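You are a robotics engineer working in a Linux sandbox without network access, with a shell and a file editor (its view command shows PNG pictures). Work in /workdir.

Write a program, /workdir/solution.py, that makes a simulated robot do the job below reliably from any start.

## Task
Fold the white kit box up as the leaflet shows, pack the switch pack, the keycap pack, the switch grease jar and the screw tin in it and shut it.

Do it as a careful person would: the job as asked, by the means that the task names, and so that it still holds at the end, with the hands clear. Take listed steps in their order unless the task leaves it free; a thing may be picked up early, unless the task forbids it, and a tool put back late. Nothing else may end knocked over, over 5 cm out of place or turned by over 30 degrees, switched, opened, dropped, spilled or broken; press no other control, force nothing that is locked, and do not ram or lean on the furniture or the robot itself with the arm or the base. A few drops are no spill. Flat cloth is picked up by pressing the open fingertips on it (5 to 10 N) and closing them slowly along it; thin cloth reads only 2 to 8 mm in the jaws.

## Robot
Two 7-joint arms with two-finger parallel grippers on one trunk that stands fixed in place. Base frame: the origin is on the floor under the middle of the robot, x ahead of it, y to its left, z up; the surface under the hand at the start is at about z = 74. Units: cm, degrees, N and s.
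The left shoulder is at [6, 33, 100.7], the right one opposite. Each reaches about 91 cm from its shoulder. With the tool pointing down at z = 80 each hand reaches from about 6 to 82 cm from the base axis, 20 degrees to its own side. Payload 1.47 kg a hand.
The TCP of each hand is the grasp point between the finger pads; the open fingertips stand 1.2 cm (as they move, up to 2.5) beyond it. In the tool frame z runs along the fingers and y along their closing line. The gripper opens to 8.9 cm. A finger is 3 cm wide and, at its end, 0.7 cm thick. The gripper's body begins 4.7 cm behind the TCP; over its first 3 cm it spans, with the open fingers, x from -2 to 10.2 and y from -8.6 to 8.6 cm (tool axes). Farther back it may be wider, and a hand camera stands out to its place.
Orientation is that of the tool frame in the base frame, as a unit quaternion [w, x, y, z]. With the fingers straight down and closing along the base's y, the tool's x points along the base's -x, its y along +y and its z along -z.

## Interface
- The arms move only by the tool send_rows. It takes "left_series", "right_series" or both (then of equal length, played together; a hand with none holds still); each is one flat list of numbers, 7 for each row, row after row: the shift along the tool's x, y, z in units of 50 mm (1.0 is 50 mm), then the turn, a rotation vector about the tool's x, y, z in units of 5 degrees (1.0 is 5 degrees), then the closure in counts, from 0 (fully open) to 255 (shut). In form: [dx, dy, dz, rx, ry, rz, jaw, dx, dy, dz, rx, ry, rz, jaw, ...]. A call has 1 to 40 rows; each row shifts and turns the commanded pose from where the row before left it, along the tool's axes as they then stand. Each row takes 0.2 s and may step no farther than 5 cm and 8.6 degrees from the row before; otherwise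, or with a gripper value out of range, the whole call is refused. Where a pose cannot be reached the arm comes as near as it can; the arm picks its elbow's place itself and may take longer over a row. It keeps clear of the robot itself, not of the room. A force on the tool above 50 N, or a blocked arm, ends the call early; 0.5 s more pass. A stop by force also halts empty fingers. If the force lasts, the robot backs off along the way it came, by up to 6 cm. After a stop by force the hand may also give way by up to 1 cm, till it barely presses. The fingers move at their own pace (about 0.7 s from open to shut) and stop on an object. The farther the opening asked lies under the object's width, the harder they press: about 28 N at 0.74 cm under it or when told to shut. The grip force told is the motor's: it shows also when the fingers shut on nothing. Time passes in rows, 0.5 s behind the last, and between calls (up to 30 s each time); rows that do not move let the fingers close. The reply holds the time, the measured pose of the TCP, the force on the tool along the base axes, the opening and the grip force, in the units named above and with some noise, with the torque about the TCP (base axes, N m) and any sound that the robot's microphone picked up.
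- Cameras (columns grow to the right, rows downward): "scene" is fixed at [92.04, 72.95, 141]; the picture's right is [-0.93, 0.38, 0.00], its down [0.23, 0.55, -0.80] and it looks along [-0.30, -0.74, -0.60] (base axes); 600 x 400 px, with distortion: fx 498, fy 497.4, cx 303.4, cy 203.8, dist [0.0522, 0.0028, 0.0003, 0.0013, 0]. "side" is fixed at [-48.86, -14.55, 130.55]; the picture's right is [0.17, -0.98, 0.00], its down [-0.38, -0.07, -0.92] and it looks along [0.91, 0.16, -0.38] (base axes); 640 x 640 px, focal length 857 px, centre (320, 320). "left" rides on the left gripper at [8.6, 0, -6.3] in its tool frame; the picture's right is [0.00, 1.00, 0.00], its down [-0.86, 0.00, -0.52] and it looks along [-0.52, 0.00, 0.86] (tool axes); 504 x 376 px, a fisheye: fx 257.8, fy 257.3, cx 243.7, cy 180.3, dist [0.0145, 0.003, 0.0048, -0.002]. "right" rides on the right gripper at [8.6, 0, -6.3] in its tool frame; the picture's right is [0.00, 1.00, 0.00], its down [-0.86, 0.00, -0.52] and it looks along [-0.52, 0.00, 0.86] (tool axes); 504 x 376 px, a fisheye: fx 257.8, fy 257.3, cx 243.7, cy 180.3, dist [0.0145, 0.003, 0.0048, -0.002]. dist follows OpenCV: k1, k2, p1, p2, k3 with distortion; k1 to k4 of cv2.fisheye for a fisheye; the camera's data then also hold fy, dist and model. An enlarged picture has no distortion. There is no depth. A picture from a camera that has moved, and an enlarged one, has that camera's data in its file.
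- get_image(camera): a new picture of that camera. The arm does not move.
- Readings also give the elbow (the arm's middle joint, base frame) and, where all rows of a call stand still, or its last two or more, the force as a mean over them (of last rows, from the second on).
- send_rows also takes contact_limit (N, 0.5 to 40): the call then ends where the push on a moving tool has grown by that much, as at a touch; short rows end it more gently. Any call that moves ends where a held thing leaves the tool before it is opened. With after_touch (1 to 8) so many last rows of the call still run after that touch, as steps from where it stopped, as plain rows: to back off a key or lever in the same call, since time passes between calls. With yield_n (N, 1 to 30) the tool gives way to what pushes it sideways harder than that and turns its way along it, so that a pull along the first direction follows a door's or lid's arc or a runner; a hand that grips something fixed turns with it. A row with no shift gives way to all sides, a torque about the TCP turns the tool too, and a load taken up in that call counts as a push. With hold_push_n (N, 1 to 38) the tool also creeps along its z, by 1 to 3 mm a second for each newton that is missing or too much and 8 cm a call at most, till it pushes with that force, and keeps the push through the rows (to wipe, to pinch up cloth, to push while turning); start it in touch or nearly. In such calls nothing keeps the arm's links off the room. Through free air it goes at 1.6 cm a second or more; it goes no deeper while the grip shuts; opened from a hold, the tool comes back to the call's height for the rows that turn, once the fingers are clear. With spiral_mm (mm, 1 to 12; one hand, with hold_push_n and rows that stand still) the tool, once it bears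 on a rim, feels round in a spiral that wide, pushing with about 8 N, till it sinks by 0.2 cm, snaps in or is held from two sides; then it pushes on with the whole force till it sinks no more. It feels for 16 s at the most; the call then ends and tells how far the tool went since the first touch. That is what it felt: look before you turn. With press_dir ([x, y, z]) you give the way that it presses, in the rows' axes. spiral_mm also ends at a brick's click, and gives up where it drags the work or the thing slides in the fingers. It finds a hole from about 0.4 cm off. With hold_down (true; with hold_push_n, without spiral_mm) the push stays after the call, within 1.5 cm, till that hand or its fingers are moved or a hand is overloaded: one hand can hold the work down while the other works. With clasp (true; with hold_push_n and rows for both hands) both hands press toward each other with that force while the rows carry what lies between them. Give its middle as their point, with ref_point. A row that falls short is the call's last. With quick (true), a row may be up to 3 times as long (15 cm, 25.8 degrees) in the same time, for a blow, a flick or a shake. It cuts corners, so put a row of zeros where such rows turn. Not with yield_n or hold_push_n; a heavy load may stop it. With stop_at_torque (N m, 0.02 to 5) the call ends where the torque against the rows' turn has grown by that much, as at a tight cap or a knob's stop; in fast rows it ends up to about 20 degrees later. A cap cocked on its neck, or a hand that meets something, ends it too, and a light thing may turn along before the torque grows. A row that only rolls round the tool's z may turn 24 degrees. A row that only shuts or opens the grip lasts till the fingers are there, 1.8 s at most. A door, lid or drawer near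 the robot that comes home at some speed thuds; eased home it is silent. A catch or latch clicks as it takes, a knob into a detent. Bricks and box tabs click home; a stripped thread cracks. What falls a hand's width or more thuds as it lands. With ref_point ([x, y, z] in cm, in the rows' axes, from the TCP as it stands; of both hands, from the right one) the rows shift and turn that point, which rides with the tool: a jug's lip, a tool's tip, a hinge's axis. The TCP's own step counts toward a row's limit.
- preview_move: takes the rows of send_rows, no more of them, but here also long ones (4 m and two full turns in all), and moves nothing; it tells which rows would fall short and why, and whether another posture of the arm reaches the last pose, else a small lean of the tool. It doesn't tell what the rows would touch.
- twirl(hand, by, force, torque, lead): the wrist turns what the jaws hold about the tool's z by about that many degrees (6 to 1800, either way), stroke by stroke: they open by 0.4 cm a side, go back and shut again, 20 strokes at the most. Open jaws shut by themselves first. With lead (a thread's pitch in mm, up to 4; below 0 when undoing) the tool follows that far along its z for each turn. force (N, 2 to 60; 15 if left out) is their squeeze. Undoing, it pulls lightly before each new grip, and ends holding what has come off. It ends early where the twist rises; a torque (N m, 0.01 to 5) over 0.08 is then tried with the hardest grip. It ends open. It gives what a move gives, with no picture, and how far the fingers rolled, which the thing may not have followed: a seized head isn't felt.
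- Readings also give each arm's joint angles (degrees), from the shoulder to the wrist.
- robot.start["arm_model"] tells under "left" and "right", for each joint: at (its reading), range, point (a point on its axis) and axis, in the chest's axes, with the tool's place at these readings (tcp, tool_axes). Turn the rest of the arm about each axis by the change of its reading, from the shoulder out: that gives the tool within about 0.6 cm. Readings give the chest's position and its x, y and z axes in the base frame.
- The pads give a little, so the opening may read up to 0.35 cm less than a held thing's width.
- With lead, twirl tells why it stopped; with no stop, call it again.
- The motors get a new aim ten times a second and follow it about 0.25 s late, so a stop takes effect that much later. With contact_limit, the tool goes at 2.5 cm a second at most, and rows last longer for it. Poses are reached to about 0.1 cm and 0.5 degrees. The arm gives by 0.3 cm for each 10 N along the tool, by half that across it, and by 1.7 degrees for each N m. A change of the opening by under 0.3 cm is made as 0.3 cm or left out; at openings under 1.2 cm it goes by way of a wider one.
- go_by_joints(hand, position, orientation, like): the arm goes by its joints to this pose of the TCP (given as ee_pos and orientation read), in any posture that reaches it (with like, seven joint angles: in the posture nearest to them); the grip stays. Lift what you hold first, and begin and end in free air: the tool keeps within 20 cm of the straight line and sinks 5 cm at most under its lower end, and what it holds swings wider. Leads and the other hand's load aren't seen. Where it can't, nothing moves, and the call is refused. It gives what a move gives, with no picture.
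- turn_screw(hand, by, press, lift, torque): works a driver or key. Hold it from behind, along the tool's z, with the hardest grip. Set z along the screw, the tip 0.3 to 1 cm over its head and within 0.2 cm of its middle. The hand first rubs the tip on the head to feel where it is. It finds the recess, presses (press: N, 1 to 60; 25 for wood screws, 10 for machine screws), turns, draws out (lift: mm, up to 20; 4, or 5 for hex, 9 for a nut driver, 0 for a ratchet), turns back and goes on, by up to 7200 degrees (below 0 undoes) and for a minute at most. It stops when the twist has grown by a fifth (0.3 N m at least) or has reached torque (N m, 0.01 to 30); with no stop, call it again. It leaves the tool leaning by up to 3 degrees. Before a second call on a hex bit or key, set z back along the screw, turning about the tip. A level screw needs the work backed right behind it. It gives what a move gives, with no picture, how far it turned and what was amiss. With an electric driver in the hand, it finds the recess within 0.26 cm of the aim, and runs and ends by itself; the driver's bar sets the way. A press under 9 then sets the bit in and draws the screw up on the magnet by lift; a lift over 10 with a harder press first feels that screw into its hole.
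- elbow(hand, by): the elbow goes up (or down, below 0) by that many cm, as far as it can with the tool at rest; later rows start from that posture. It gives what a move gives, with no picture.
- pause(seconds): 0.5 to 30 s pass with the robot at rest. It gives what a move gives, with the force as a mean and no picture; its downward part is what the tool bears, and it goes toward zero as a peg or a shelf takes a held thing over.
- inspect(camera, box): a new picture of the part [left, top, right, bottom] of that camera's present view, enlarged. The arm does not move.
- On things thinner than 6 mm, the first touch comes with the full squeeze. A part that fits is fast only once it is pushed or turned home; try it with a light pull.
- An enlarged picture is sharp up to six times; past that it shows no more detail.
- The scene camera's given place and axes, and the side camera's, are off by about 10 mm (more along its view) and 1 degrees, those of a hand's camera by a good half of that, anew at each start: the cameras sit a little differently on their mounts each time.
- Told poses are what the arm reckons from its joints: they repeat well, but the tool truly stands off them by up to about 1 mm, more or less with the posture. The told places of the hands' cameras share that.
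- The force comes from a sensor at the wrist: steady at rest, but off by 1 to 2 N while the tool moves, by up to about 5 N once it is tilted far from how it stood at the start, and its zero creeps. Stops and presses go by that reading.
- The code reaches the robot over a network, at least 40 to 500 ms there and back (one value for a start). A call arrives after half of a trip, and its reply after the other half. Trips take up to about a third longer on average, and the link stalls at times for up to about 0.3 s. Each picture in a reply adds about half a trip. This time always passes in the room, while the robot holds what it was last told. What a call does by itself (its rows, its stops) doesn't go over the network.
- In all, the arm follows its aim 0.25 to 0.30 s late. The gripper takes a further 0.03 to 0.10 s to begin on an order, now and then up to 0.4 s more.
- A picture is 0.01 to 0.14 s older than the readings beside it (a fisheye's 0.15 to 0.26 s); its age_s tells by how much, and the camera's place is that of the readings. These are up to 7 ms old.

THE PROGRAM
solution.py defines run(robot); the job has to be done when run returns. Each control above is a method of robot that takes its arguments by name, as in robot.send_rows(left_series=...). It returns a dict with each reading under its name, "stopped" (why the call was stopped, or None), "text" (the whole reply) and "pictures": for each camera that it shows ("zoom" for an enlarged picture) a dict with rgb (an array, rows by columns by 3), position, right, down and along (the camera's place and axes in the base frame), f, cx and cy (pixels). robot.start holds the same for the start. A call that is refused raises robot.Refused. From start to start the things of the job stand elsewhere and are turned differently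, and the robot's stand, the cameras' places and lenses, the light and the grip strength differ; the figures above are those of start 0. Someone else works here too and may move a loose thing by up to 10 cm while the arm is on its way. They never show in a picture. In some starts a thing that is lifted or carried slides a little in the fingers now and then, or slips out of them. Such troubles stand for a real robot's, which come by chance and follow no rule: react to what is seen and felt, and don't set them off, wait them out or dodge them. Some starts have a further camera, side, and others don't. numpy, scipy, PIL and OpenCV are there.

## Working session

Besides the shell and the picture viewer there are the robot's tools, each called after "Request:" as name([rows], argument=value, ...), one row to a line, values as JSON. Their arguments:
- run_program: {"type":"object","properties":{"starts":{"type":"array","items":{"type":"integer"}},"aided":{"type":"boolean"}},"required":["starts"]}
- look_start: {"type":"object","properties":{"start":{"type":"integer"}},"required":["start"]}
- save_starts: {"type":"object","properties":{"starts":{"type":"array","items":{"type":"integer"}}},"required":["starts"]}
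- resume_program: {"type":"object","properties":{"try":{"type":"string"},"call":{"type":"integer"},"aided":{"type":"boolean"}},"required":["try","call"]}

Start 0 reads:
time_s: 0.0
left_ee_pos: [43.26, 16.49, 103.29]
left_orientation: [0.0, -0.001, 1.0, 0.001]
left_ft_force: [0.0, 0.0, 0.0]
left_torque: [0.0, 0.0, 0.0]
left_grip_width: 8.89
left_gripper_force: 0.0
left_joint angles: [51.0, -15.2, -24.1, 120.4, -6.4, 73.7, -150.4]
left_elbow: [5.69, 36.71, 130.2]
right_ee_pos: [42.24, -18.9, 100.6]
right_orientation: [0.0, 0.0, 1.0, 0.0]
right_ft_force: [0.0, 0.0, 0.0]
right_torque: [0.0, 0.0, 0.0]
right_grip_width: 8.89
right_gripper_force: 0.1
right_joint angles: [66.0, -22.3, -38.9, 127.3, -14.6, 71.0, -145.9]
right_elbow: [5.98, -41.09, 129.4]
chest position: [0.01, -0.01, 100.71]
chest axes: [[1.0, -0.0002, 0.0], [0.0002, 1.0, 0.0], [0.0, 0.0, 1.0]]
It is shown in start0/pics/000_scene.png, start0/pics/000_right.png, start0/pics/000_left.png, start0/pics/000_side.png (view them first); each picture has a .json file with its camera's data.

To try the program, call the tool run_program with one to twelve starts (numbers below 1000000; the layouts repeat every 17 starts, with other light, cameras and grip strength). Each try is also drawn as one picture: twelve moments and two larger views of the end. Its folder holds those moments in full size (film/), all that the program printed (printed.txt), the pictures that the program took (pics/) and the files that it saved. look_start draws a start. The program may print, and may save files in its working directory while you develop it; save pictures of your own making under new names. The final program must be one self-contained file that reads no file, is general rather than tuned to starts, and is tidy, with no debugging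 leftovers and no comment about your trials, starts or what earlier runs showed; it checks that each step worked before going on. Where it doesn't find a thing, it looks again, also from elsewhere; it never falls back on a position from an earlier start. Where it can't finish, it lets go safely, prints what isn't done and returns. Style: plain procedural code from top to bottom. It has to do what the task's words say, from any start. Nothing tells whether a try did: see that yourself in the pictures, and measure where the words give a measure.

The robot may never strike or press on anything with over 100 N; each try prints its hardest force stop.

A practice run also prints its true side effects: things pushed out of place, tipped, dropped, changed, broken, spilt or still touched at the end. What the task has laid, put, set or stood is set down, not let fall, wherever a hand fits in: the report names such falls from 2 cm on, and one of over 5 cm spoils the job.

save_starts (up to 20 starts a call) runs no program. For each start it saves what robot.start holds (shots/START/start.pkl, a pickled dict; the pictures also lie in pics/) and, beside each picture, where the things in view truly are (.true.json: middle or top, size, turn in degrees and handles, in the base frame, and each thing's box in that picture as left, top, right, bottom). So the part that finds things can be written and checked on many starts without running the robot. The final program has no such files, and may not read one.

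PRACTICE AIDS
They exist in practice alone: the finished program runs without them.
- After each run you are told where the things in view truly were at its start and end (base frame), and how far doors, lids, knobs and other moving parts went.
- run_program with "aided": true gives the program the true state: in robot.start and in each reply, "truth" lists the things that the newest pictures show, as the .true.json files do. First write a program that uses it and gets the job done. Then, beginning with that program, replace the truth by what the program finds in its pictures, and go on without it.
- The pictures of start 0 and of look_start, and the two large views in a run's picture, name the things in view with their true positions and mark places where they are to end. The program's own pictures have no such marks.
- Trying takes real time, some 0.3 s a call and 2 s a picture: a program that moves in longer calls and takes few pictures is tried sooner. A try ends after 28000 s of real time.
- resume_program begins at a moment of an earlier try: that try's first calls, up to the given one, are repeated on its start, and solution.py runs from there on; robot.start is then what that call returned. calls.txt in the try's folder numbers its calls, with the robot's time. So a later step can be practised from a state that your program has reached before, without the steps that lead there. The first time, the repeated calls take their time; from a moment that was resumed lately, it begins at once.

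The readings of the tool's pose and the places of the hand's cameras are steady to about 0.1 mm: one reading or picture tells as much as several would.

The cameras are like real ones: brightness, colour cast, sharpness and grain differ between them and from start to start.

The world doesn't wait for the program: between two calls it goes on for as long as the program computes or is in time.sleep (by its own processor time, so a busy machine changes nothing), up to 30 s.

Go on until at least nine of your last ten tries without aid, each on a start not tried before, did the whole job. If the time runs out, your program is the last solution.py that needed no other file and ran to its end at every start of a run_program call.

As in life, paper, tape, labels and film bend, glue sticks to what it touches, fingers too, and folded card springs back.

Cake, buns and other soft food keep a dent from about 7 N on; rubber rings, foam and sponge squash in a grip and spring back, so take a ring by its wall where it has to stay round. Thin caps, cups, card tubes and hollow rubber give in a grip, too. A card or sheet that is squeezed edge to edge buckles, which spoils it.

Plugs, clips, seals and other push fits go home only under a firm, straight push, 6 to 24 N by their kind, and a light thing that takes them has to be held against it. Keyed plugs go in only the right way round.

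```bash
cd /workdir; ls -laR . | head -60; for f in start0/pics/*.json; do echo $f; cat $f; echo; done
```

```text
.:
total 16
drwxr-xr-x  4 agent agent 4096 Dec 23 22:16 .
drwxr-xr-x 22 root  root  4096 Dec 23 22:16 ..
drwxr-xr-x  2 agent agent 4096 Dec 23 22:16 pics
drwxr-xr-x  3 agent agent 4096 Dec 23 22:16 start0

./pics:
total 8
drwxr-xr-x 2 agent agent 4096 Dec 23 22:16 .
drwxr-xr-x 4 agent agent 4096 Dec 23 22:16 ..

./start0:
total 12
drwxr-xr-x 3 agent agent 4096 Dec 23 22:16 .
drwxr-xr-x 4 agent agent 4096 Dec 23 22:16 ..
drwxr-xr-x 2 agent agent 4096 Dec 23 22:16 pics

./start0/pics:
total 1452
drwxr-xr-x 2 agent agent   4096 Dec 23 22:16 .
drwxr-xr-x 3 agent agent   4096 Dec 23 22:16 ..
-rw-r--r-- 1 agent agent    265 Jan  1  1970 000_left.json
-rw-r--r-- 1 agent agent 271577 Jan  1  1970 000_left.png
-rw-r--r-- 1 agent agent    267 Jan  1  1970 000_right.json
-rw-r--r-- 1 agent agent 269491 Jan  1  1970 000_right.png
-rw-r--r-- 1 agent agent    272 Jan  1  1970 000_scene.json
-rw-r--r-- 1 agent agent 367278 Jan  1  1970 000_scene.png
-rw-r--r-- 1 agent agent    198 Jan  1  1970 000_side.json
-rw-r--r-- 1 agent agent 547166 Jan  1  1970 000_side.png
start0/pics/000_left.json
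{"position": [34.6, 16.41, 109.58], "right": [-0.001, 1.0, 0.0009], "down": [0.8558, 0.0004, 0.5173], "along": [0.5173, 0.0013, -0.8558], "f": 257.8, "cx": 243.7, "cy": 180.3, "fy": 257.3, "dist": [0.0145, 0.003, 0.0048, -0.002], "model": "fisheye", "age_s": 0.173}
start0/pics/000_right.json
{"position": [33.56, -18.93, 106.84], "right": [0.0011, 1.0, 0.0001], "down": [0.856, -0.0011, 0.5171], "along": [0.5171, -0.0005, -0.856], "f": 257.8, "cx": 243.7, "cy": 180.3, "fy": 257.3, "dist": [0.0145, 0.003, 0.0048, -0.002], "model": "fisheye", "age_s": 0.182}
start0/pics/000_scene.json
{"position": [92.04, 72.95, 141.0], "right": [-0.9259, 0.3778, 0.0], "down": [0.2262, 0.5545, -0.8009], "along": [-0.3025, -0.7415, -0.5988], "f": 498.0, "cx": 303.4, "cy": 203.8, "fy": 497.4, "dist": [0.0522, 0.0028, 0.0003, 0.0013, 0], "model": "radial", "age_s": 0.106}
start0/pics/000_side.json
{"position": [-48.86, -14.55, 130.55], "right": [0.1734, -0.9849, 0.0], "down": [-0.3773, -0.0664, -0.9237], "along": [0.9097, 0.1602, -0.3831], "f": 856.7, "cx": 320.0, "cy": 320.0, "age_s": 0.107}
```

View /workdir/start0/pics/000_scene.png

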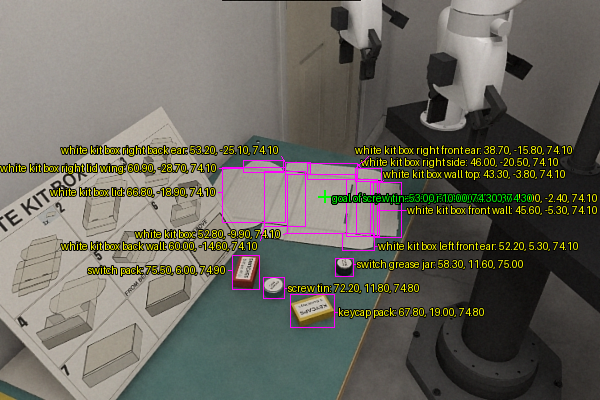

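View /workdir/start0/pics/000_right.png

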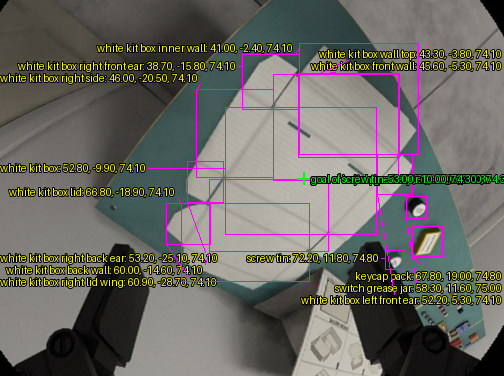

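View /workdir/start0/pics/000_left.png

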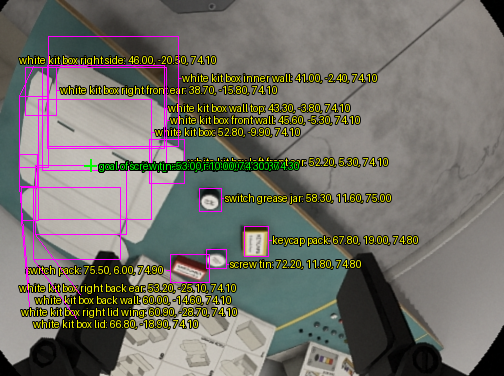

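View /workdir/start0/pics/000_side.png

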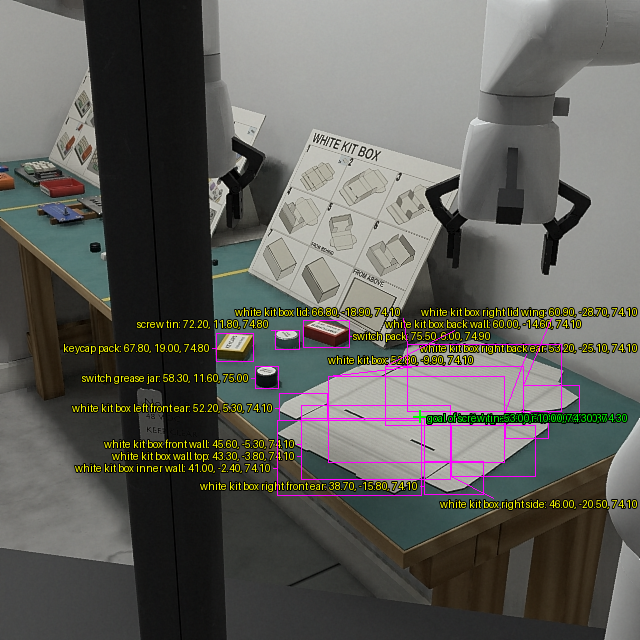

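Request:
save_starts(starts=[0,1,2,3,4,5,6,7,8,9,10,11,12,13,14,15,16])

```text
shots/0: start.pkl, pics/000_scene.true.json, pics/000_right.true.json, pics/000_left.true.json, pics/000_side.true.json
shots/1: start.pkl, pics/000_scene.true.json, pics/000_right.true.json, pics/000_left.true.json, pics/000_side.true.json
shots/2: start.pkl, pics/000_scene.true.json, pics/000_right.true.json, pics/000_left.true.json, pics/000_side.true.json
shots/3: start.pkl, pics/000_scene.true.json, pics/000_right.true.json, pics/000_left.true.json, pics/000_side.true.json
shots/4: start.pkl, pics/000_scene.true.json, pics/000_right.true.json, pics/000_left.true.json, pics/000_side.true.json
shots/5: start.pkl, pics/000_scene.true.json, pics/000_right.true.json, pics/000_left.true.json, pics/000_side.true.json
shots/6: start.pkl, pics/000_scene.true.json, pics/000_right.true.json, pics/000_left.true.json, pics/000_side.true.json
shots/7: start.pkl, pics/000_scene.true.json, pics/000_right.true.json, pics/000_left.true.json, pics/000_side.true.json
shots/8: start.pkl, pics/000_scene.true.json, pics/000_right.true.json, pics/000_left.true.json, pics/000_side.true.json
shots/9: start.pkl, pics/000_scene.true.json, pics/000_right.true.json, pics/000_left.true.json, pics/000_side.true.json
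shots/10: start.pkl, pics/000_scene.true.json, pics/000_right.true.json, pics/000_left.true.json, pics/000_side.true.json
shots/11: start.pkl, pics/000_scene.true.json, pics/000_right.true.json, pics/000_left.true.json, pics/000_side.true.json
shots/12: start.pkl, pics/000_scene.true.json, pics/000_right.true.json, pics/000_left.true.json, pics/000_side.true.json
shots/13: start.pkl, pics/000_scene.true.json, pics/000_right.true.json, pics/000_left.true.json, pics/000_side.true.json
shots/14: start.pkl, pics/000_scene.true.json, pics/000_right.true.json, pics/000_left.true.json, pics/000_side.true.json
shots/15: start.pkl, pics/000_scene.true.json, pics/000_right.true.json, pics/000_left.true.json, pics/000_side.true.json
shots/16: start.pkl, pics/000_scene.true.json, pics/000_right.true.json, pics/000_left.true.json, pics/000_side.true.json
```

```bash
cd /workdir; nproc; free -g; python3 -c "import sys,numpy,scipy,cv2,PIL;print(sys.version,numpy.__version__,scipy.__version__,cv2.__version__)"; pip list 2>/dev/null | head -50
```

```text
2
               total        used        free      shared  buff/cache   available
Mem:               3           0           3           0           0           3
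Swap:              0           0           0
3.13.15 (main, Aug  5 2026, 12:25:43) [GCC 15.3.0] 2.3.5 1.16.1 4.12.0
```

```bash
cd /workdir; ls shots/0 shots/0/pics; cat shots/0/pics/000_scene.true.json; echo; python3 -c "
import pickle
s=pickle.load(open('shots/0/start.pkl','rb'))
for k,v in s.items():
    if k=='pictures':
        for c,p in v.items(): print(c,{a:(b if a!='rgb' else b.shape) for a,b in p.items()})
    else: print(k,':',v)
"
```

```text
shots/0:
pics
start.pkl

shots/0/pics:
000_left.json
000_left.png
000_left.true.json
000_right.json
000_right.png
000_right.true.json
000_scene.json
000_scene.png
000_scene.true.json
000_side.json
000_side.png
000_side.true.json
{"time_s": 0.0, "things": [{"name": "white kit box", "centre": [52.8, -9.9, 74.1], "size": [20.3, 12.3, 0.3], "yaw": -123.0, "tilt": 0, "foot_top_z": [74.0, 74.3], "box": [287, 174, 356, 233]}, {"name": "switch pack", "centre": [75.5, 6.0, 74.9], "size": [6.6, 3.6, 1.9], "yaw": 62.0, "tilt": 0, "foot_top_z": [74.0, 75.9], "box": [232, 255, 259, 289]}, {"name": "white kit box inside", "top": [53.0, -10.0, 74.3], "size": [17.6, 8.6], "yaw": -123.0}, {"name": "keycap pack", "centre": [67.8, 19.0, 74.8], "size": [6.2, 4.2, 1.6], "yaw": 1.0, "tilt": 0, "foot_top_z": [74.0, 75.6], "box": [290, 294, 334, 327]}, {"name": "switch grease jar", "centre": [58.3, 11.6, 75.0], "size": [3.2, 3.2, 2.0], "yaw": -107.0, "tilt": 0, "foot_top_z": [74.0, 76.0], "box": [335, 258, 353, 276]}, {"name": "screw tin", "centre": [72.2, 11.8, 74.8], "size": [3.8, 3.8, 1.7], "yaw": -147.0, "tilt": 0, "foot_top_z": [74.0, 75.7], "box": [263, 277, 284, 298]}, {"name": "white kit box right side", "centre": [46.0, -20.5, 74.1], "moves": "turns", "axis": [-0.84, 0.54, 0.0], "pivot": [47.4, -18.5, 74.1], "now": 0.0, "shut_open":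 [90.0, 0.0], "box": [307, 163, 357, 179]}, {"name": "white kit box right front ear", "centre": [38.7, -15.8, 74.1], "handles": [[37.0, -14.2, 74.1]], "moves": "turns", "axis": [0.54, 0.84, 0.0], "pivot": [41.1, -17.4, 74.1], "now": -0.0, "shut_open": [90.0, 0.0], "box": [355, 168, 381, 181]}, {"name": "white kit box right back ear", "centre": [53.2, -25.1, 74.1], "handles": [[55.2, -25.9, 74.1]], "moves": "turns", "axis": [-0.54, -0.84, 0.0], "pivot": [50.9, -23.7, 74.1], "now": 0.0, "shut_open": [90.0, 0.0], "box": [285, 162, 310, 174]}, {"name": "white kit box front wall", "centre": [45.6, -5.3, 74.1], "moves": "turns", "axis": [0.54, 0.84, 0.0], "pivot": [47.6, -6.6, 74.1], "now": -0.0, "shut_open": [90.0, 0.0], "box": [346, 179, 377, 236]}, {"name": "white kit box wall top", "centre": [43.3, -3.8, 74.1], "moves": "turns", "axis": [0.54, 0.84, 0.0], "pivot": [43.6, -4.0, 74.1], "now": -0.0, "shut_open": [90.0, 0.0], "box": [370, 182, 379, 236]}, {"name": "white kit box inner wall", "centre": [41.0, -2.4, 74.1], "handles": [[39.7, -1.6, 74.1]], "moves": "turns", "axis": [0.54, 0.84, 0.0], "pivot": [43.0, -3.7, 74.1], "now": -0.0, "shut_open": [90.0, 0.0], "box": [373, 182, 401, 237]}, {"name": "white kit box back wall", "centre": [60.0, -14.6, 74.1], "moves": "turns", "axis": [-0.54, -0.84, 0.0], "pivot": [58.0, -13.3, 74.1], "now": -0.0, "shut_open": [90.0, 0.0], "box": [264, 171, 305, 226]}, {"name": "white kit box left front ear", "centre": [52.2, 5.3, 74.1], "handles": [[49.8, 5.7, 74.1]], "moves": "turns", "axis": [0.54, 0.84, 0.0], "pivot": [54.7, 3.8, 74.1], "now": -0.0, "shut_open": [90.0, 0.0], "box": [342, 233, 374, 250]}, {"name": "white kit box right lid wing", "centre": [60.9, -28.7, 74.1], "handles": [[61.1, -30.5, 74.1]], "moves": "turns", "axis": [-0.84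, 0.54, 0.0], "pivot": [61.6, -27.1, 74.1], "now": 0.0, "shut_open": [90.0, 0.0], "box": [243, 160, 283, 172]}, {"name": "white kit box lid", "centre": [66.8, -18.9, 74.1], "moves": "turns", "axis": [-0.54, -0.84, 0.0], "pivot": [62.1, -15.9, 74.1], "now": -0.0, "shut_open": [90.0, 0.0], "box": [222, 167, 285, 222]}]}
stopped : None
text : time_s: 0.0
left_ee_pos: [43.26, 16.49, 103.29]
left_orientation: [0.0, -0.001, 1.0, 0.001]
left_ft_force: [0.0, 0.0, 0.0]
left_torque: [0.0, 0.0, 0.0]
left_grip_width: 8.89
left_gripper_force: 0.0
left_joint angles: [51.0, -15.2, -24.1, 120.4, -6.4, 73.7, -150.4]
left_elbow: [5.69, 36.71, 130.2]
right_ee_pos: [42.24, -18.9, 100.6]
right_orientation: [0.0, 0.0, 1.0, 0.0]
right_ft_force: [0.0, 0.0, 0.0]
right_torque: [0.0, 0.0, 0.0]
right_grip_width: 8.89
right_gripper_force: 0.1
right_joint angles: [66.0, -22.3, -38.9, 127.3, -14.6, 71.0, -145.9]
right_elbow: [5.98, -41.09, 129.4]
chest position: [0.01, -0.01, 100.71]
chest axes: [[1.0, -0.0002, 0.0], [0.0002, 1.0, 0.0], [0.0, 0.0, 1.0]]
time_s : 0.0
left_ee_pos : [43.26, 16.49, 103.29]
left_orientation : [0.0, -0.001, 1.0, 0.001]
left_ft_force : [0.0, 0.0, 0.0]
left_torque : [0.0, 0.0, 0.0]
left_grip_width : 8.89
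left_gripper_force : 0.0
left_joint angles : [51.0, -15.2, -24.1, 120.4, -6.4, 73.7, -150.4]
left_elbow : [5.69, 36.71, 130.2]
right_ee_pos : [42.24, -18.9, 100.6]
right_orientation : [0.0, 0.0, 1.0, 0.0]
right_ft_force : [0.0, 0.0, 0.0]
right_torque : [0.0, 0.0, 0.0]
right_grip_width : 8.89
right_gripper_force : 0.1
right_joint angles : [66.0, -22.3, -38.9, 127.3, -14.6, 71.0, -145.9]
right_elbow : [5.98, -41.09, 129.4]
chest position : [0.01, -0.01, 100.71]
chest axes : [[1.0, -0.0002, 0.0], [0.0002, 1.0, 0.0], [0.0, 0.0, 1.0]]
scene {'position': array([ 92.04,  72.95, 141.  ]), 'right': array([-0.9259,  0.3778,  0.    ]), 'down': array([ 0.2262,  0.5545, -0.8009]), 'along': array([-0.3025, -0.7415, -0.5988]), 'f': 498.0, 'cx': 303.4, 'cy': 203.8, 'fy': 497.4, 'dist': array([0.0522, 0.0028, 0.0003, 0.0013, 0.    ]), 'model': 'radial', 'age_s': 0.106, 'rgb': (400, 600, 3)}
right {'position': array([ 33.56, -18.93, 106.84]), 'right': array([1.1e-03, 1.0e+00, 1.0e-04]), 'down': array([ 0.856 , -0.0011,  0.5171]), 'along': array([ 5.171e-01, -5.000e-04, -8.560e-01]), 'f': 257.8, 'cx': 243.7, 'cy': 180.3, 'fy': 257.3, 'dist': array([ 0.0145,  0.003 ,  0.0048, -0.002 ]), 'model': 'fisheye', 'age_s': 0.182, 'rgb': (376, 504, 3)}
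left {'position': array([ 34.6 ,  16.41, 109.58]), 'right': array([-1.e-03,  1.e+00,  9.e-04]), 'down': array([8.558e-01, 4.000e-04, 5.173e-01]), 'along': array([ 0.5173,  0.0013, -0.8558]), 'f': 257.8, 'cx': 243.7, 'cy': 180.3, 'fy': 257.3, 'dist': array([ 0.0145,  0.003 ,  0.0048, -0.002 ]), 'model': 'fisheye', 'age_s': 0.173, 'rgb': (376, 504, 3)}
side {'position': array([-48.86, -14.55, 130.55]), 'right': array([ 0.1734, -0.9849,  0.    ]), 'down': array([-0.3773, -0.0664, -0.9237]), 'along': array([ 0.9097,  0.1602, -0.3831]), 'f': 856.7, 'cx': 320.0, 'cy': 320.0, 'age_s': 0.107, 'rgb': (640, 640, 3)}
arm_model : {'left': {'at': [50.99, -15.2, -24.07, 120.41, -6.44, 73.65, -150.36], 'range': [[-175.0, 175.0], [-116.0, 118.0], [-175.0, 175.0], [-3.0, 181.0], [-175.0, 175.0], [-95.0, 178.0], [-175.0, 175.0]], 'point': [[6.0, 33.0, 0.0], [6.0, 33.0, 0.0], [1.17, 38.97, 28.28], [5.74, 36.72, 29.53], [36.66, 20.23, 27.26], [36.66, 20.23, 27.26], [43.27, 16.49, 17.56]], 'axis': [[0.0, 0.0, -1.0], [0.7771, 0.6294, 0.0], [0.165, -0.2037, -0.965], [0.4619, 0.8805, -0.1069], [-0.8351, 0.4723, 0.282], [0.4925, 0.8703, 0.0007], [0.0001, -0.0009, 1.0]], 'slides': [False, False, False, False, False, False, False], 'tcp': [43.27, 16.51, 2.58], 'tool_axes': [[-1.0, -0.0024, 0.0001], [-0.0024, 1.0, 0.0009], [-0.0001, 0.0009, -1.0]]}, 'right': {'at': [66.04, -22.32, -38.94, 127.28, -14.62, 71.03, -145.87], 'range': [[-175.0, 175.0], [-116.0, 118.0], [-175.0, 175.0], [-3.0, 181.0], [-175.0, 175.0], [-95.0, 178.0], [-175.0, 175.0]], 'point': [[6.0, -33.0, 0.0], [6.0, -33.0, 0.0], [1.48, -43.17, 27.1], [6.03, -41.06, 28.66], [35.96, -23.14, 24.6], [35.96, -23.14, 24.6], [42.25, -18.88, 14.9]], 'axis': [[0.0, 0.0, 1.0], [-0.9138, 0.4061, 0.0], [-0.1542, -0.3471, 0.9251], [-0.4747, 0.8472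, 0.2387], [0.7829, 0.5303, -0.3253], [-0.5609, 0.8279, 0.0], [-0.0002, -0.0002, -1.0]], 'slides': [False, False, False, False, False, False, False], 'tcp': [42.25, -18.89, -0.08], 'tool_axes': [[-1.0, 0.0003, 0.0002], [0.0003, 1.0, -0.0002], [-0.0002, -0.0002, -1.0]]}}
```

```bash
cd /workdir; mkdir -p dev; cat > dev/summ.py <<'E'
import pickle,json,glob,numpy as np
from PIL import Image
for i in range(17):
    s=pickle.load(open(f'shots/{i}/start.pkl','rb'))
    T={}
    for f in glob.glob(f'shots/{i}/pics/*.true.json'):
        for t in json.load(open(f))['things']: T[t['name']]=t
    print(i,list(s['pictures']),s['left_ee_pos'],s['right_ee_pos'],s['chest position'], np.round(s['pictures']['scene']['position']))
    for n in ['white kit box','white kit box inside','switch pack','keycap pack','switch grease jar','screw tin']:
        t=T.get(n)
        if t: print('    ',n,t.get('centre',t.get('top')),t['size'],t['yaw'])
    print('    other:',[n for n in T if not n.startswith('white kit box') and n not in ['switch pack','keycap pack','switch grease jar','screw tin']])
ims=[Image.open(f'shots/{i}/pics/000_scene.png') for i in range(17)]
for k in range(2):
    W=Image.new('RGB',(1800,1200))
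    for j,im in enumerate(ims[k*9:k*9+9]): W.paste(im,(j%3*600,j//3*400))
    W.save(f'dev/scenes{k}.png')
E
python3 dev/summ.py
```

```text
0 ['scene', 'right', 'left', 'side'] [43.26, 16.49, 103.29] [42.24, -18.9, 100.6] [0.01, -0.01, 100.71] [ 92.  73. 141.]
     white kit box [52.8, -9.9, 74.1] [20.3, 12.3, 0.3] -123.0
     white kit box inside [53.0, -10.0, 74.3] [17.6, 8.6] -123.0
     switch pack [75.5, 6.0, 74.9] [6.6, 3.6, 1.9] 62.0
     keycap pack [67.8, 19.0, 74.8] [6.2, 4.2, 1.6] 1.0
     switch grease jar [58.3, 11.6, 75.0] [3.2, 3.2, 2.0] -107.0
     screw tin [72.2, 11.8, 74.8] [3.8, 3.8, 1.7] -147.0
    other: []
1 ['scene', 'right', 'left', 'side'] [40.95, 21.59, 103.95] [42.28, -18.83, 101.05] [0.01, -0.01, 100.71] [ 74.  66. 158.]
     white kit box [57.2, -13.8, 74.1] [20.3, 12.3, 0.3] -135.0
     white kit box inside [57.3, -13.9, 74.3] [17.6, 8.6] -135.0
     switch pack [80.0, 8.3, 74.9] [6.6, 3.6, 1.9] -21.0
     keycap pack [66.4, 7.5, 74.8] [6.2, 4.2, 1.6] 141.0
     switch grease jar [86.8, 14.8, 75.0] [3.2, 3.2, 2.0] -174.0
     screw tin [75.9, -1.9, 74.8] [3.8, 3.8, 1.7] -38.0
    other: []
2 ['scene', 'right', 'left', 'side'] [43.08, 16.91, 101.71] [49.6, -27.04, 100.33] [0.01, 0.01, 100.69] [ 85.  69. 148.]
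     white kit box [57.3, -11.8, 74.1] [20.3, 12.3, 0.3] -138.0
     white kit box inside [57.4, -11.9, 74.3] [17.6, 8.6] -138.0
     switch pack [71.5, 8.6, 74.9] [6.6, 3.6, 1.9] -114.0
     keycap pack [82.2, 7.6, 74.8] [6.2, 4.2, 1.6] -113.0
     switch grease jar [74.4, 0.8, 75.0] [3.2, 3.2, 2.0] 104.0
     screw tin [76.6, 17.5, 74.8] [3.8, 3.8, 1.7] -41.0
    other: []
3 ['scene', 'right', 'left', 'side'] [38.3, 8.11, 107.33] [41.33, -28.32, 108.26] [-0.01, 0.0, 100.7] [ 69.  69. 143.]
     white kit box [54.9, -20.7, 74.1] [20.3, 12.3, 0.3] -137.0
     white kit box inside [55.0, -20.8, 74.3] [17.6, 8.6] -137.0
     switch pack [64.3, -2.8, 74.9] [6.6, 3.6, 1.9] -39.0
     keycap pack [72.5, 0.6, 74.8] [6.2, 4.2, 1.6] -86.0
     switch grease jar [54.6, 1.6, 75.0] [3.2, 3.2, 2.0] -69.0
     screw tin [65.5, 7.3, 74.8] [3.8, 3.8, 1.7] -32.0
    other: []
4 ['scene', 'right', 'left', 'side'] [53.39, 22.1, 98.47] [46.11, -19.98, 97.6] [0.03, 0.0, 100.7] [  3.   6. 166.]
     white kit box [44.7, -11.1, 74.1] [20.3, 12.3, 0.3] -138.0
     white kit box inside [44.8, -11.2, 74.3] [17.6, 8.6] -138.0
     switch pack [62.7, 4.8, 74.9] [6.6, 3.6, 1.9] -118.0
     keycap pack [63.4, 23.6, 74.8] [6.2, 4.2, 1.6] 49.0
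     switch grease jar [59.2, 13.8, 75.0] [3.2, 3.2, 2.0] 123.0
     screw tin [69.0, 16.3, 74.8] [3.8, 3.8, 1.7] -104.0
    other: []
5 ['scene', 'right', 'left', 'side'] [43.6, 15.43, 100.79] [37.53, -27.07, 107.54] [-0.01, 0.01, 100.69] [ 84.  77. 179.]
     white kit box [53.9, -22.9, 74.1] [20.3, 12.3, 0.3] -116.0
     white kit box inside [54.1, -23.0, 74.3] [17.6, 8.6] -116.0
     switch pack [67.5, -6.3, 74.9] [6.6, 3.6, 1.9] -109.0
     keycap pack [80.7, 15.0, 74.8] [6.2, 4.2, 1.6] -100.0
     switch grease jar [77.3, 0.8, 75.0] [3.2, 3.2, 2.0] 160.0
     screw tin [64.2, 1.3, 74.8] [3.8, 3.8, 1.7] -150.0
    other: []
6 ['scene', 'right', 'left', 'side'] [43.07, 16.73, 105.89] [41.66, -20.15, 104.33] [0.0, 0.0, 100.69] [ 83.  68. 155.]
     white kit box [41.3, -9.1, 74.1] [20.3, 12.3, 0.3] -146.0
     white kit box inside [41.4, -9.3, 74.3] [17.6, 8.6] -146.0
     switch pack [59.9, 1.9, 74.9] [6.6, 3.6, 1.9] -106.0
     keycap pack [59.5, 16.7, 74.8] [6.2, 4.2, 1.6] -156.0
     switch grease jar [55.4, 9.7, 75.0] [3.2, 3.2, 2.0] -143.0
     screw tin [71.2, 14.5, 74.8] [3.8, 3.8, 1.7] -84.0
    other: []
7 ['scene', 'right', 'left', 'side'] [43.11, 17.01, 106.78] [42.71, -17.8, 102.12] [0.0, 0.0, 100.69] [ 81.  76. 140.]
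     white kit box [44.2, -10.4, 74.1] [20.3, 12.3, 0.3] -136.0
     white kit box inside [44.3, -10.5, 74.3] [17.6, 8.6] -136.0
     switch pack [61.3, 1.4, 74.9] [6.6, 3.6, 1.9] -37.0
     keycap pack [64.4, 8.9, 74.8] [6.2, 4.2, 1.6] 129.0
     switch grease jar [72.3, 13.4, 75.0] [3.2, 3.2, 2.0] -65.0
     screw tin [78.7, 18.2, 74.8] [3.8, 3.8, 1.7] -49.0
    other: []
8 ['scene', 'right', 'left', 'side'] [46.01, 4.74, 99.07] [44.0, -24.71, 107.9] [-0.01, -0.01, 100.69] [ -5. -23. 151.]
     white kit box [50.3, -27.3, 74.1] [20.3, 12.3, 0.3] -149.0
     white kit box inside [50.3, -27.5, 74.3] [17.6, 8.6] -149.0
     switch pack [65.8, -13.8, 74.9] [6.6, 3.6, 1.9] 46.0
     keycap pack [80.5, -1.3, 74.8] [6.2, 4.2, 1.6] -22.0
     switch grease jar [61.8, -1.2, 75.0] [3.2, 3.2, 2.0] 152.0
     screw tin [68.3, -5.1, 74.8] [3.8, 3.8, 1.7] 82.0
    other: []
9 ['scene', 'right', 'left', 'side'] [42.45, 18.39, 106.13] [43.56, -15.58, 102.21] [-0.02, -0.01, 100.7] [ 74.  68. 156.]
     white kit box [53.4, -11.2, 74.1] [20.3, 12.3, 0.3] -141.0
     white kit box inside [53.5, -11.4, 74.3] [17.6, 8.6] -141.0
     switch pack [73.4, 1.1, 74.9] [6.6, 3.6, 1.9] -156.0
     keycap pack [87.6, 13.3, 74.8] [6.2, 4.2, 1.6] -11.0
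     switch grease jar [70.0, 16.4, 75.0] [3.2, 3.2, 2.0] -173.0
     screw tin [77.6, 17.8, 74.8] [3.8, 3.8, 1.7] 48.0
    other: []
10 ['scene', 'right', 'left', 'side'] [47.17, 25.1, 100.21] [44.63, -12.31, 104.84] [0.0, 0.0, 100.72] [ 87. 112. 150.]
     white kit box [51.4, -8.5, 74.1] [20.3, 12.3, 0.3] -124.0
     white kit box inside [51.6, -8.6, 74.3] [17.6, 8.6] -124.0
     switch pack [84.7, 17.5, 74.9] [6.6, 3.6, 1.9] 153.0
     keycap pack [70.6, 19.6, 74.8] [6.2, 4.2, 1.6] -62.0
     switch grease jar [69.2, 8.7, 75.0] [3.2, 3.2, 2.0] -55.0
     screw tin [73.4, 1.8, 74.8] [3.8, 3.8, 1.7] 36.0
    other: []
11 ['scene', 'right', 'left', 'side'] [42.08, 19.35, 103.32] [37.59, -10.97, 107.86] [-0.0, 0.01, 100.7] [ 99. 114. 160.]
     white kit box [52.7, -7.2, 74.1] [20.3, 12.3, 0.3] -139.0
     white kit box inside [52.8, -7.3, 74.3] [17.6, 8.6] -139.0
     switch pack [65.8, 9.1, 74.9] [6.6, 3.6, 1.9] -143.0
     keycap pack [67.2, 19.9, 74.8] [6.2, 4.2, 1.6] -39.0
     switch grease jar [60.6, 12.9, 75.0] [3.2, 3.2, 2.0] -80.0
     screw tin [54.8, 16.1, 74.8] [3.8, 3.8, 1.7] -49.0
    other: []
12 ['scene', 'right', 'left', 'side'] [41.18, 21.11, 105.61] [56.83, -26.89, 100.86] [-0.01, -0.01, 100.68] [ 74.  66. 153.]
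     white kit box [45.2, -9.0, 74.1] [20.3, 12.3, 0.3] -112.0
     white kit box inside [45.3, -9.1, 74.3] [17.6, 8.6] -112.0
     switch pack [75.8, 23.5, 74.9] [6.6, 3.6, 1.9] 83.0
     keycap pack [70.3, 5.0, 74.8] [6.2, 4.2, 1.6] 160.0
     switch grease jar [66.5, 11.8, 75.0] [3.2, 3.2, 2.0] -86.0
     screw tin [58.0, 10.2, 74.8] [3.8, 3.8, 1.7] -146.0
    other: []
13 ['scene', 'right', 'left', 'side'] [47.23, 24.95, 101.49] [41.5, -20.49, 101.71] [-0.01, -0.02, 100.68] [ 11. -39. 161.]
     white kit box [43.1, -17.9, 74.1] [20.3, 12.3, 0.3] -80.0
     white kit box inside [43.3, -17.9, 74.3] [17.6, 8.6] -80.0
     switch pack [36.7, 7.1, 74.9] [6.6, 3.6, 1.9] 129.0
     keycap pack [46.4, 5.8, 74.8] [6.2, 4.2, 1.6] -97.0
     switch grease jar [53.8, 22.8, 75.0] [3.2, 3.2, 2.0] 82.0
     screw tin [53.0, 5.3, 74.8] [3.8, 3.8, 1.7] 20.0
    other: ['kit box leaflet']
14 ['scene', 'right', 'left', 'side'] [54.75, 21.96, 98.55] [42.71, -17.77, 104.61] [-0.01, 0.01, 100.7] [ 77. 102. 169.]
     white kit box [57.4, -11.5, 74.1] [20.3, 12.3, 0.3] -135.0
     white kit box inside [57.5, -11.6, 74.3] [17.6, 8.6] -135.0
     switch pack [72.0, 15.6, 74.9] [6.6, 3.6, 1.9] -156.0
     keycap pack [82.7, 13.5, 74.8] [6.2, 4.2, 1.6] -166.0
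     switch grease jar [71.7, 5.4, 75.0] [3.2, 3.2, 2.0] -75.0
     screw tin [76.3, 22.5, 74.8] [3.8, 3.8, 1.7] -79.0
    other: []
15 ['scene', 'right', 'left', 'side'] [41.16, 21.23, 108.16] [43.79, -15.05, 103.55] [0.01, -0.01, 100.7] [ 84.  66. 158.]
     white kit box [55.5, -7.6, 74.1] [20.3, 12.3, 0.3] -157.0
     white kit box inside [55.6, -7.8, 74.3] [17.6, 8.6] -157.0
     switch pack [74.5, 23.6, 74.9] [6.6, 3.6, 1.9] 94.0
     keycap pack [82.1, 11.1, 74.8] [6.2, 4.2, 1.6] -25.0
     switch grease jar [75.4, 7.6, 75.0] [3.2, 3.2, 2.0] -103.0
     screw tin [91.0, 22.0, 74.8] [3.8, 3.8, 1.7] 138.0
    other: []
16 ['scene', 'right', 'left', 'side'] [51.67, 35.21, 105.36] [45.99, -5.2, 101.5] [0.01, -0.01, 100.71] [ 81. 110. 170.]
     white kit box [49.4, 0.0, 74.1] [20.3, 12.3, 0.3] -132.0
     white kit box inside [49.5, -0.1, 74.3] [17.6, 8.6] -132.0
     switch pack [65.7, 14.8, 74.9] [6.6, 3.6, 1.9] -147.0
     keycap pack [68.5, 25.3, 74.8] [6.2, 4.2, 1.6] -75.0
     switch grease jar [74.6, 28.8, 75.0] [3.2, 3.2, 2.0] 33.0
     screw tin [58.6, 21.8, 74.8] [3.8, 3.8, 1.7] -170.0
    other: []
```

View /workdir/dev/scenes0.png

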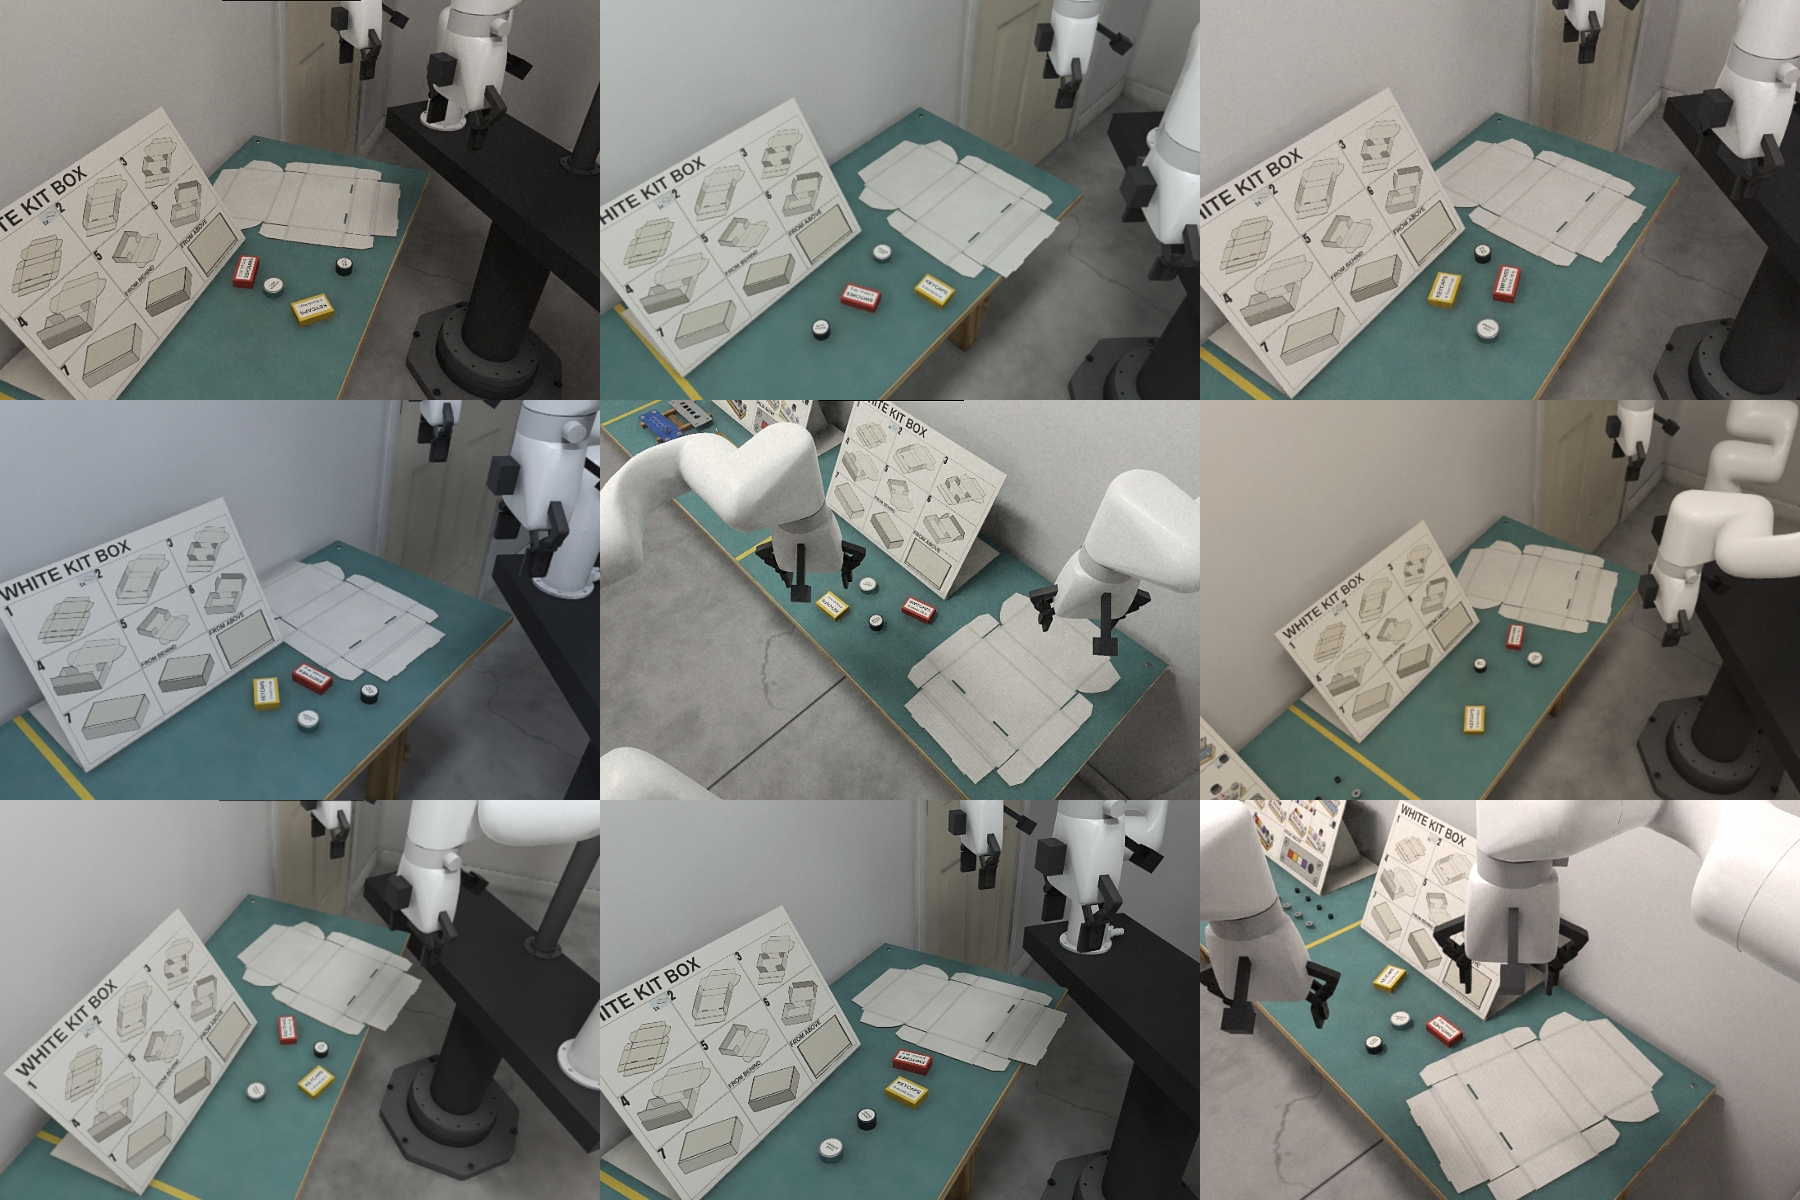

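```bash
cd /workdir; cat > solution.py <<'E'
import numpy as np, json
from PIL import Image
def run(robot):
    for t in robot.start['truth']: print(t)
    k=0
    for cam,box in [('side',[245,120,465,340]),('side',[270,130,380,240]),('side',[350,150,460,260]),('side',[245,200,355,310]),('side',[325,215,435,325]),('side',[270,330,610,510])]:
        r=robot.inspect(camera=cam,box=box)
        print(r['text'][:300], {k:v for k,v in r['pictures']['zoom'].items() if k!='rgb'}, r['pictures']['zoom']['rgb'].shape)
        Image.fromarray(r['pictures']['zoom']['rgb']).save(f'z{k}.png'); k+=1
    r=robot.send_rows(right_series=[0,0,0.5,0,0,0,0])
    print(r['text']); print(r.keys()); print(r['pictures'].keys())
    print(dir(robot))
E
```

```text
(no output)
```

Request:
run_program(starts=[0], aided=true)

```text
start 0: the program ran to its end; ended at 3 s after 7 calls; force stops 0; side effects: none; picture: runs/002_start0/film.png
truly, at the start (base frame, cm): white kit box middle [52.8, -9.9, 74.1], turned -123.0 degrees; switch pack middle [75.5, 6.0, 74.9], turned 62.0 degrees; white kit box inside top [53.0, -10.0, 74.3], turned -123.0 degrees; keycap pack middle [67.8, 19.0, 74.8], turned 1.0 degrees; switch grease jar middle [58.3, 11.6, 75.0], turned -107.0 degrees; screw tin middle [72.2, 11.8, 74.8], turned -147.0 degrees; white kit box right side middle [46.0, -20.5, 74.1], turned to 0.0 degrees (shut 90.0, open 0.0); white kit box right front ear middle [38.7, -15.8, 74.1], turned to -0.0 degrees (shut 90.0, open 0.0); white kit box right back ear middle [53.2, -25.1, 74.1], turned to 0.0 degrees (shut 90.0, open 0.0); white kit box front wall middle [45.6, -5.3, 74.1], turned to -0.0 degrees (shut 90.0, open 0.0); white kit box wall top middle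 [43.3, -3.8, 74.1], turned to -0.0 degrees (shut 90.0, open 0.0); white kit box inner wall middle [41.0, -2.4, 74.1], turned to -0.0 degrees (shut 90.0, open 0.0); white kit box back wall middle [60.0, -14.6, 74.1], turned to -0.0 degrees (shut 90.0, open 0.0); white kit box left front ear middle [52.2, 5.3, 74.1], turned to -0.0 degrees (shut 90.0, open 0.0); white kit box right lid wing middle [60.9, -28.7, 74.1], turned to 0.0 degrees (shut 90.0, open 0.0); white kit box lid middle [66.8, -18.9, 74.1], turned to -0.0 degrees (shut 90.0, open 0.0)
truly, at the end (base frame, cm): white kit box middle [52.8, -9.9, 74.1], turned -123.0 degrees; switch pack middle [75.5, 6.0, 74.9], turned 62.0 degrees; white kit box inside top [53.0, -10.0, 74.3], turned -123.0 degrees; keycap pack middle [67.8, 19.0, 74.8], turned 1.0 degrees; switch grease jar middle [58.3, 11.6, 75.0], turned -107.0 degrees; screw tin middle [72.2, 11.8, 74.8], turned -147.0 degrees; white kit box right side middle [46.0, -20.5, 74.1], turned to 0.0 degrees (shut 90.0, open 0.0); white kit box right front ear middle [38.7, -15.8, 74.1], turned to -0.0 degrees (shut 90.0, open 0.0); white kit box right back ear middle [53.2, -25.1, 74.1], turned to 0.0 degrees (shut 90.0, open 0.0); white kit box front wall middle [45.6, -5.3, 74.1], turned to -0.0 degrees (shut 90.0, open 0.0); white kit box wall top middle [43.3, -3.8, 74.1], turned to -0.0 degrees (shut 90.0, open 0.0); white kit box inner wall middle [41.0, -2.4, 74.1], turned to -0.0 degrees (shut 90.0, open 0.0); white kit box back wall middle [60.0, -14.6, 74.1], turned to -0.0 degrees (shut 90.0, open 0.0); white kit box right lid wing middle [60.9, -28.7, 74.1], turned to 0.0 degrees (shut 90.0, open 0.0); white kit box left front ear middle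 [52.2, 5.3, 74.1], turned to -0.0 degrees (shut 90.0, open 0.0); white kit box lid middle [66.8, -18.9, 74.1], turned to -0.0 degrees (shut 90.0, open 0.0)
truly, parts that move: white kit box right side turns from 90 (shut) to 0 (open) degrees: 0 at the start, 0 to 0 on the way, 0 at the end; white kit box right front ear turns from 90 (shut) to 0 (open) degrees: -0 at the start, -0 to -0 on the way, -0 at the end; white kit box right back ear turns from 90 (shut) to 0 (open) degrees: 0 at the start, 0 to 0 on the way, 0 at the end; white kit box front wall turns from 90 (shut) to 0 (open) degrees: -0 at the start, -0 to -0 on the way, -0 at the end; white kit box wall top turns from 90 (shut) to 0 (open) degrees: -0 at the start, -0 to -0 on the way, -0 at the end; white kit box inner wall turns from 90 (shut) to 0 (open) degrees: -0 at the start, -0 to -0 on the way, -0 at the end; white kit box back wall turns from 90 (shut) to 0 (open) degrees: -0 at the start, -0 to -0 on the way, -0 at the end; white kit box left front ear turns from 90 (shut) to 0 (open) degrees: -0 at the start, -0 to -0 on the way, -0 at the end
[-48.86, -14.55, 130.55]), 'right': array([ 0.1734, -0.9849,  0.    ]), 'down': array([-0.3773, -0.0664, -0.9237]), 'along': array([ 0.9097,  0.1602, -0.3831]), 'f': 4984.4, 'cx': 436.4, 'cy': 698.2, 'age_s': 0.065} (640, 640, 3)
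5.82 times; it has an f, cx and cy of its own {'position': array([-48.86, -14.55, 130.55]), 'right': array([ 0.1734, -0.9849,  0.    ]), 'down': array([-0.3773, -0.0664, -0.9237]), 'along': array([ 0.9097,  0.1602, -0.3831]), 'f': 4984.4, 'cx': -29.1, 'cy': 610.9, 'age_s': 0.099} (640, 640, 3)
1.88 times; it has an f, cx and cy of its own {'position': array([-48.86, -14.55, 130.55]), 'right': array([ 0.1734, -0.9849,  0.    ]), 'down': array([-0.3773, -0.0664, -0.9237]), 'along': array([ 0.9097,  0.1602, -0.3831]), 'f': 1612.6, 'cx': 94.1, 'cy': 131.8, 'age_s': 0.112} (640, 640, 3)
time_s: 2.5
left_ee_pos: [43.26, 16.48, 103.29]
left_orientation: [0.0, -0.001, 1.0, 0.0]
left_ft_force: [-0.1, -0.1, 0.1]
left_torque: [0.01, -0.02, 0.0]
left_grip_width: 8.89
left_gripper_force: 0.0
left_joint angles: [51.0, -15.2, -24.1, 120.4, -6.4, 73.6, -150.4]
left_elbow: [5.69, 36.71, 130.2]
right_ee_pos: [42.22, -18.91, 98.1]
right_orientation: [-0.001, 0.001, 1.0, -0.001]
right_ft_force: [-0.3, 0.3, -0.1]
right_torque: [-0.05, -0.04, 0.01]
right_grip_width: 8.89
right_gripper_force: 0.0
right_joint angles: [65.8, -21.2, -39.9, 130.6, -14.6, 66.8, -146.1]
right_elbow: [6.3, -40.6, 129.49]
right joints allow a turn about the tool's z of: [330.0, -70.0]
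chest position: [0.01, -0.01, 100.71]
chest axes: [[1.0, 0.0, 0.0], [0.0, 1.0, 0.0], [0.0, 0.0, 1.0]]
dict_keys(['stopped', 'text', 'time_s', 'left_ee_pos', 'left_orientation', 'left_ft_force', 'left_torque', 'left_grip_width', 'left_gripper_force', 'left_joint angles', 'left_elbow', 'right_ee_pos', 'right_orientation', 'right_ft_force', 'right_torque', 'right_grip_width', 'right_gripper_force', 'right_joint angles', 'right_elbow', "right joints allow a turn about the tool's z of", 'chest position', 'chest axes', 'truth', 'pictures'])
dict_keys([])
['Refused', '__class__', '__delattr__', '__dict__', '__dir__', '__doc__', '__eq__', '__firstlineno__', '__format__', '__ge__', '__getattr__', '__getattribute__', '__getstate__', '__gt__', '__hash__', '__init__', '__init_subclass__', '__le__', '__lt__', '__module__', '__ne__', '__new__', '__reduce__', '__reduce_ex__', '__repr__', '__setattr__', '__sizeof__', '__static_attributes__', '__str__', '__subclasshook__', '__weakref__', '_answer', '_n', 'start']
```

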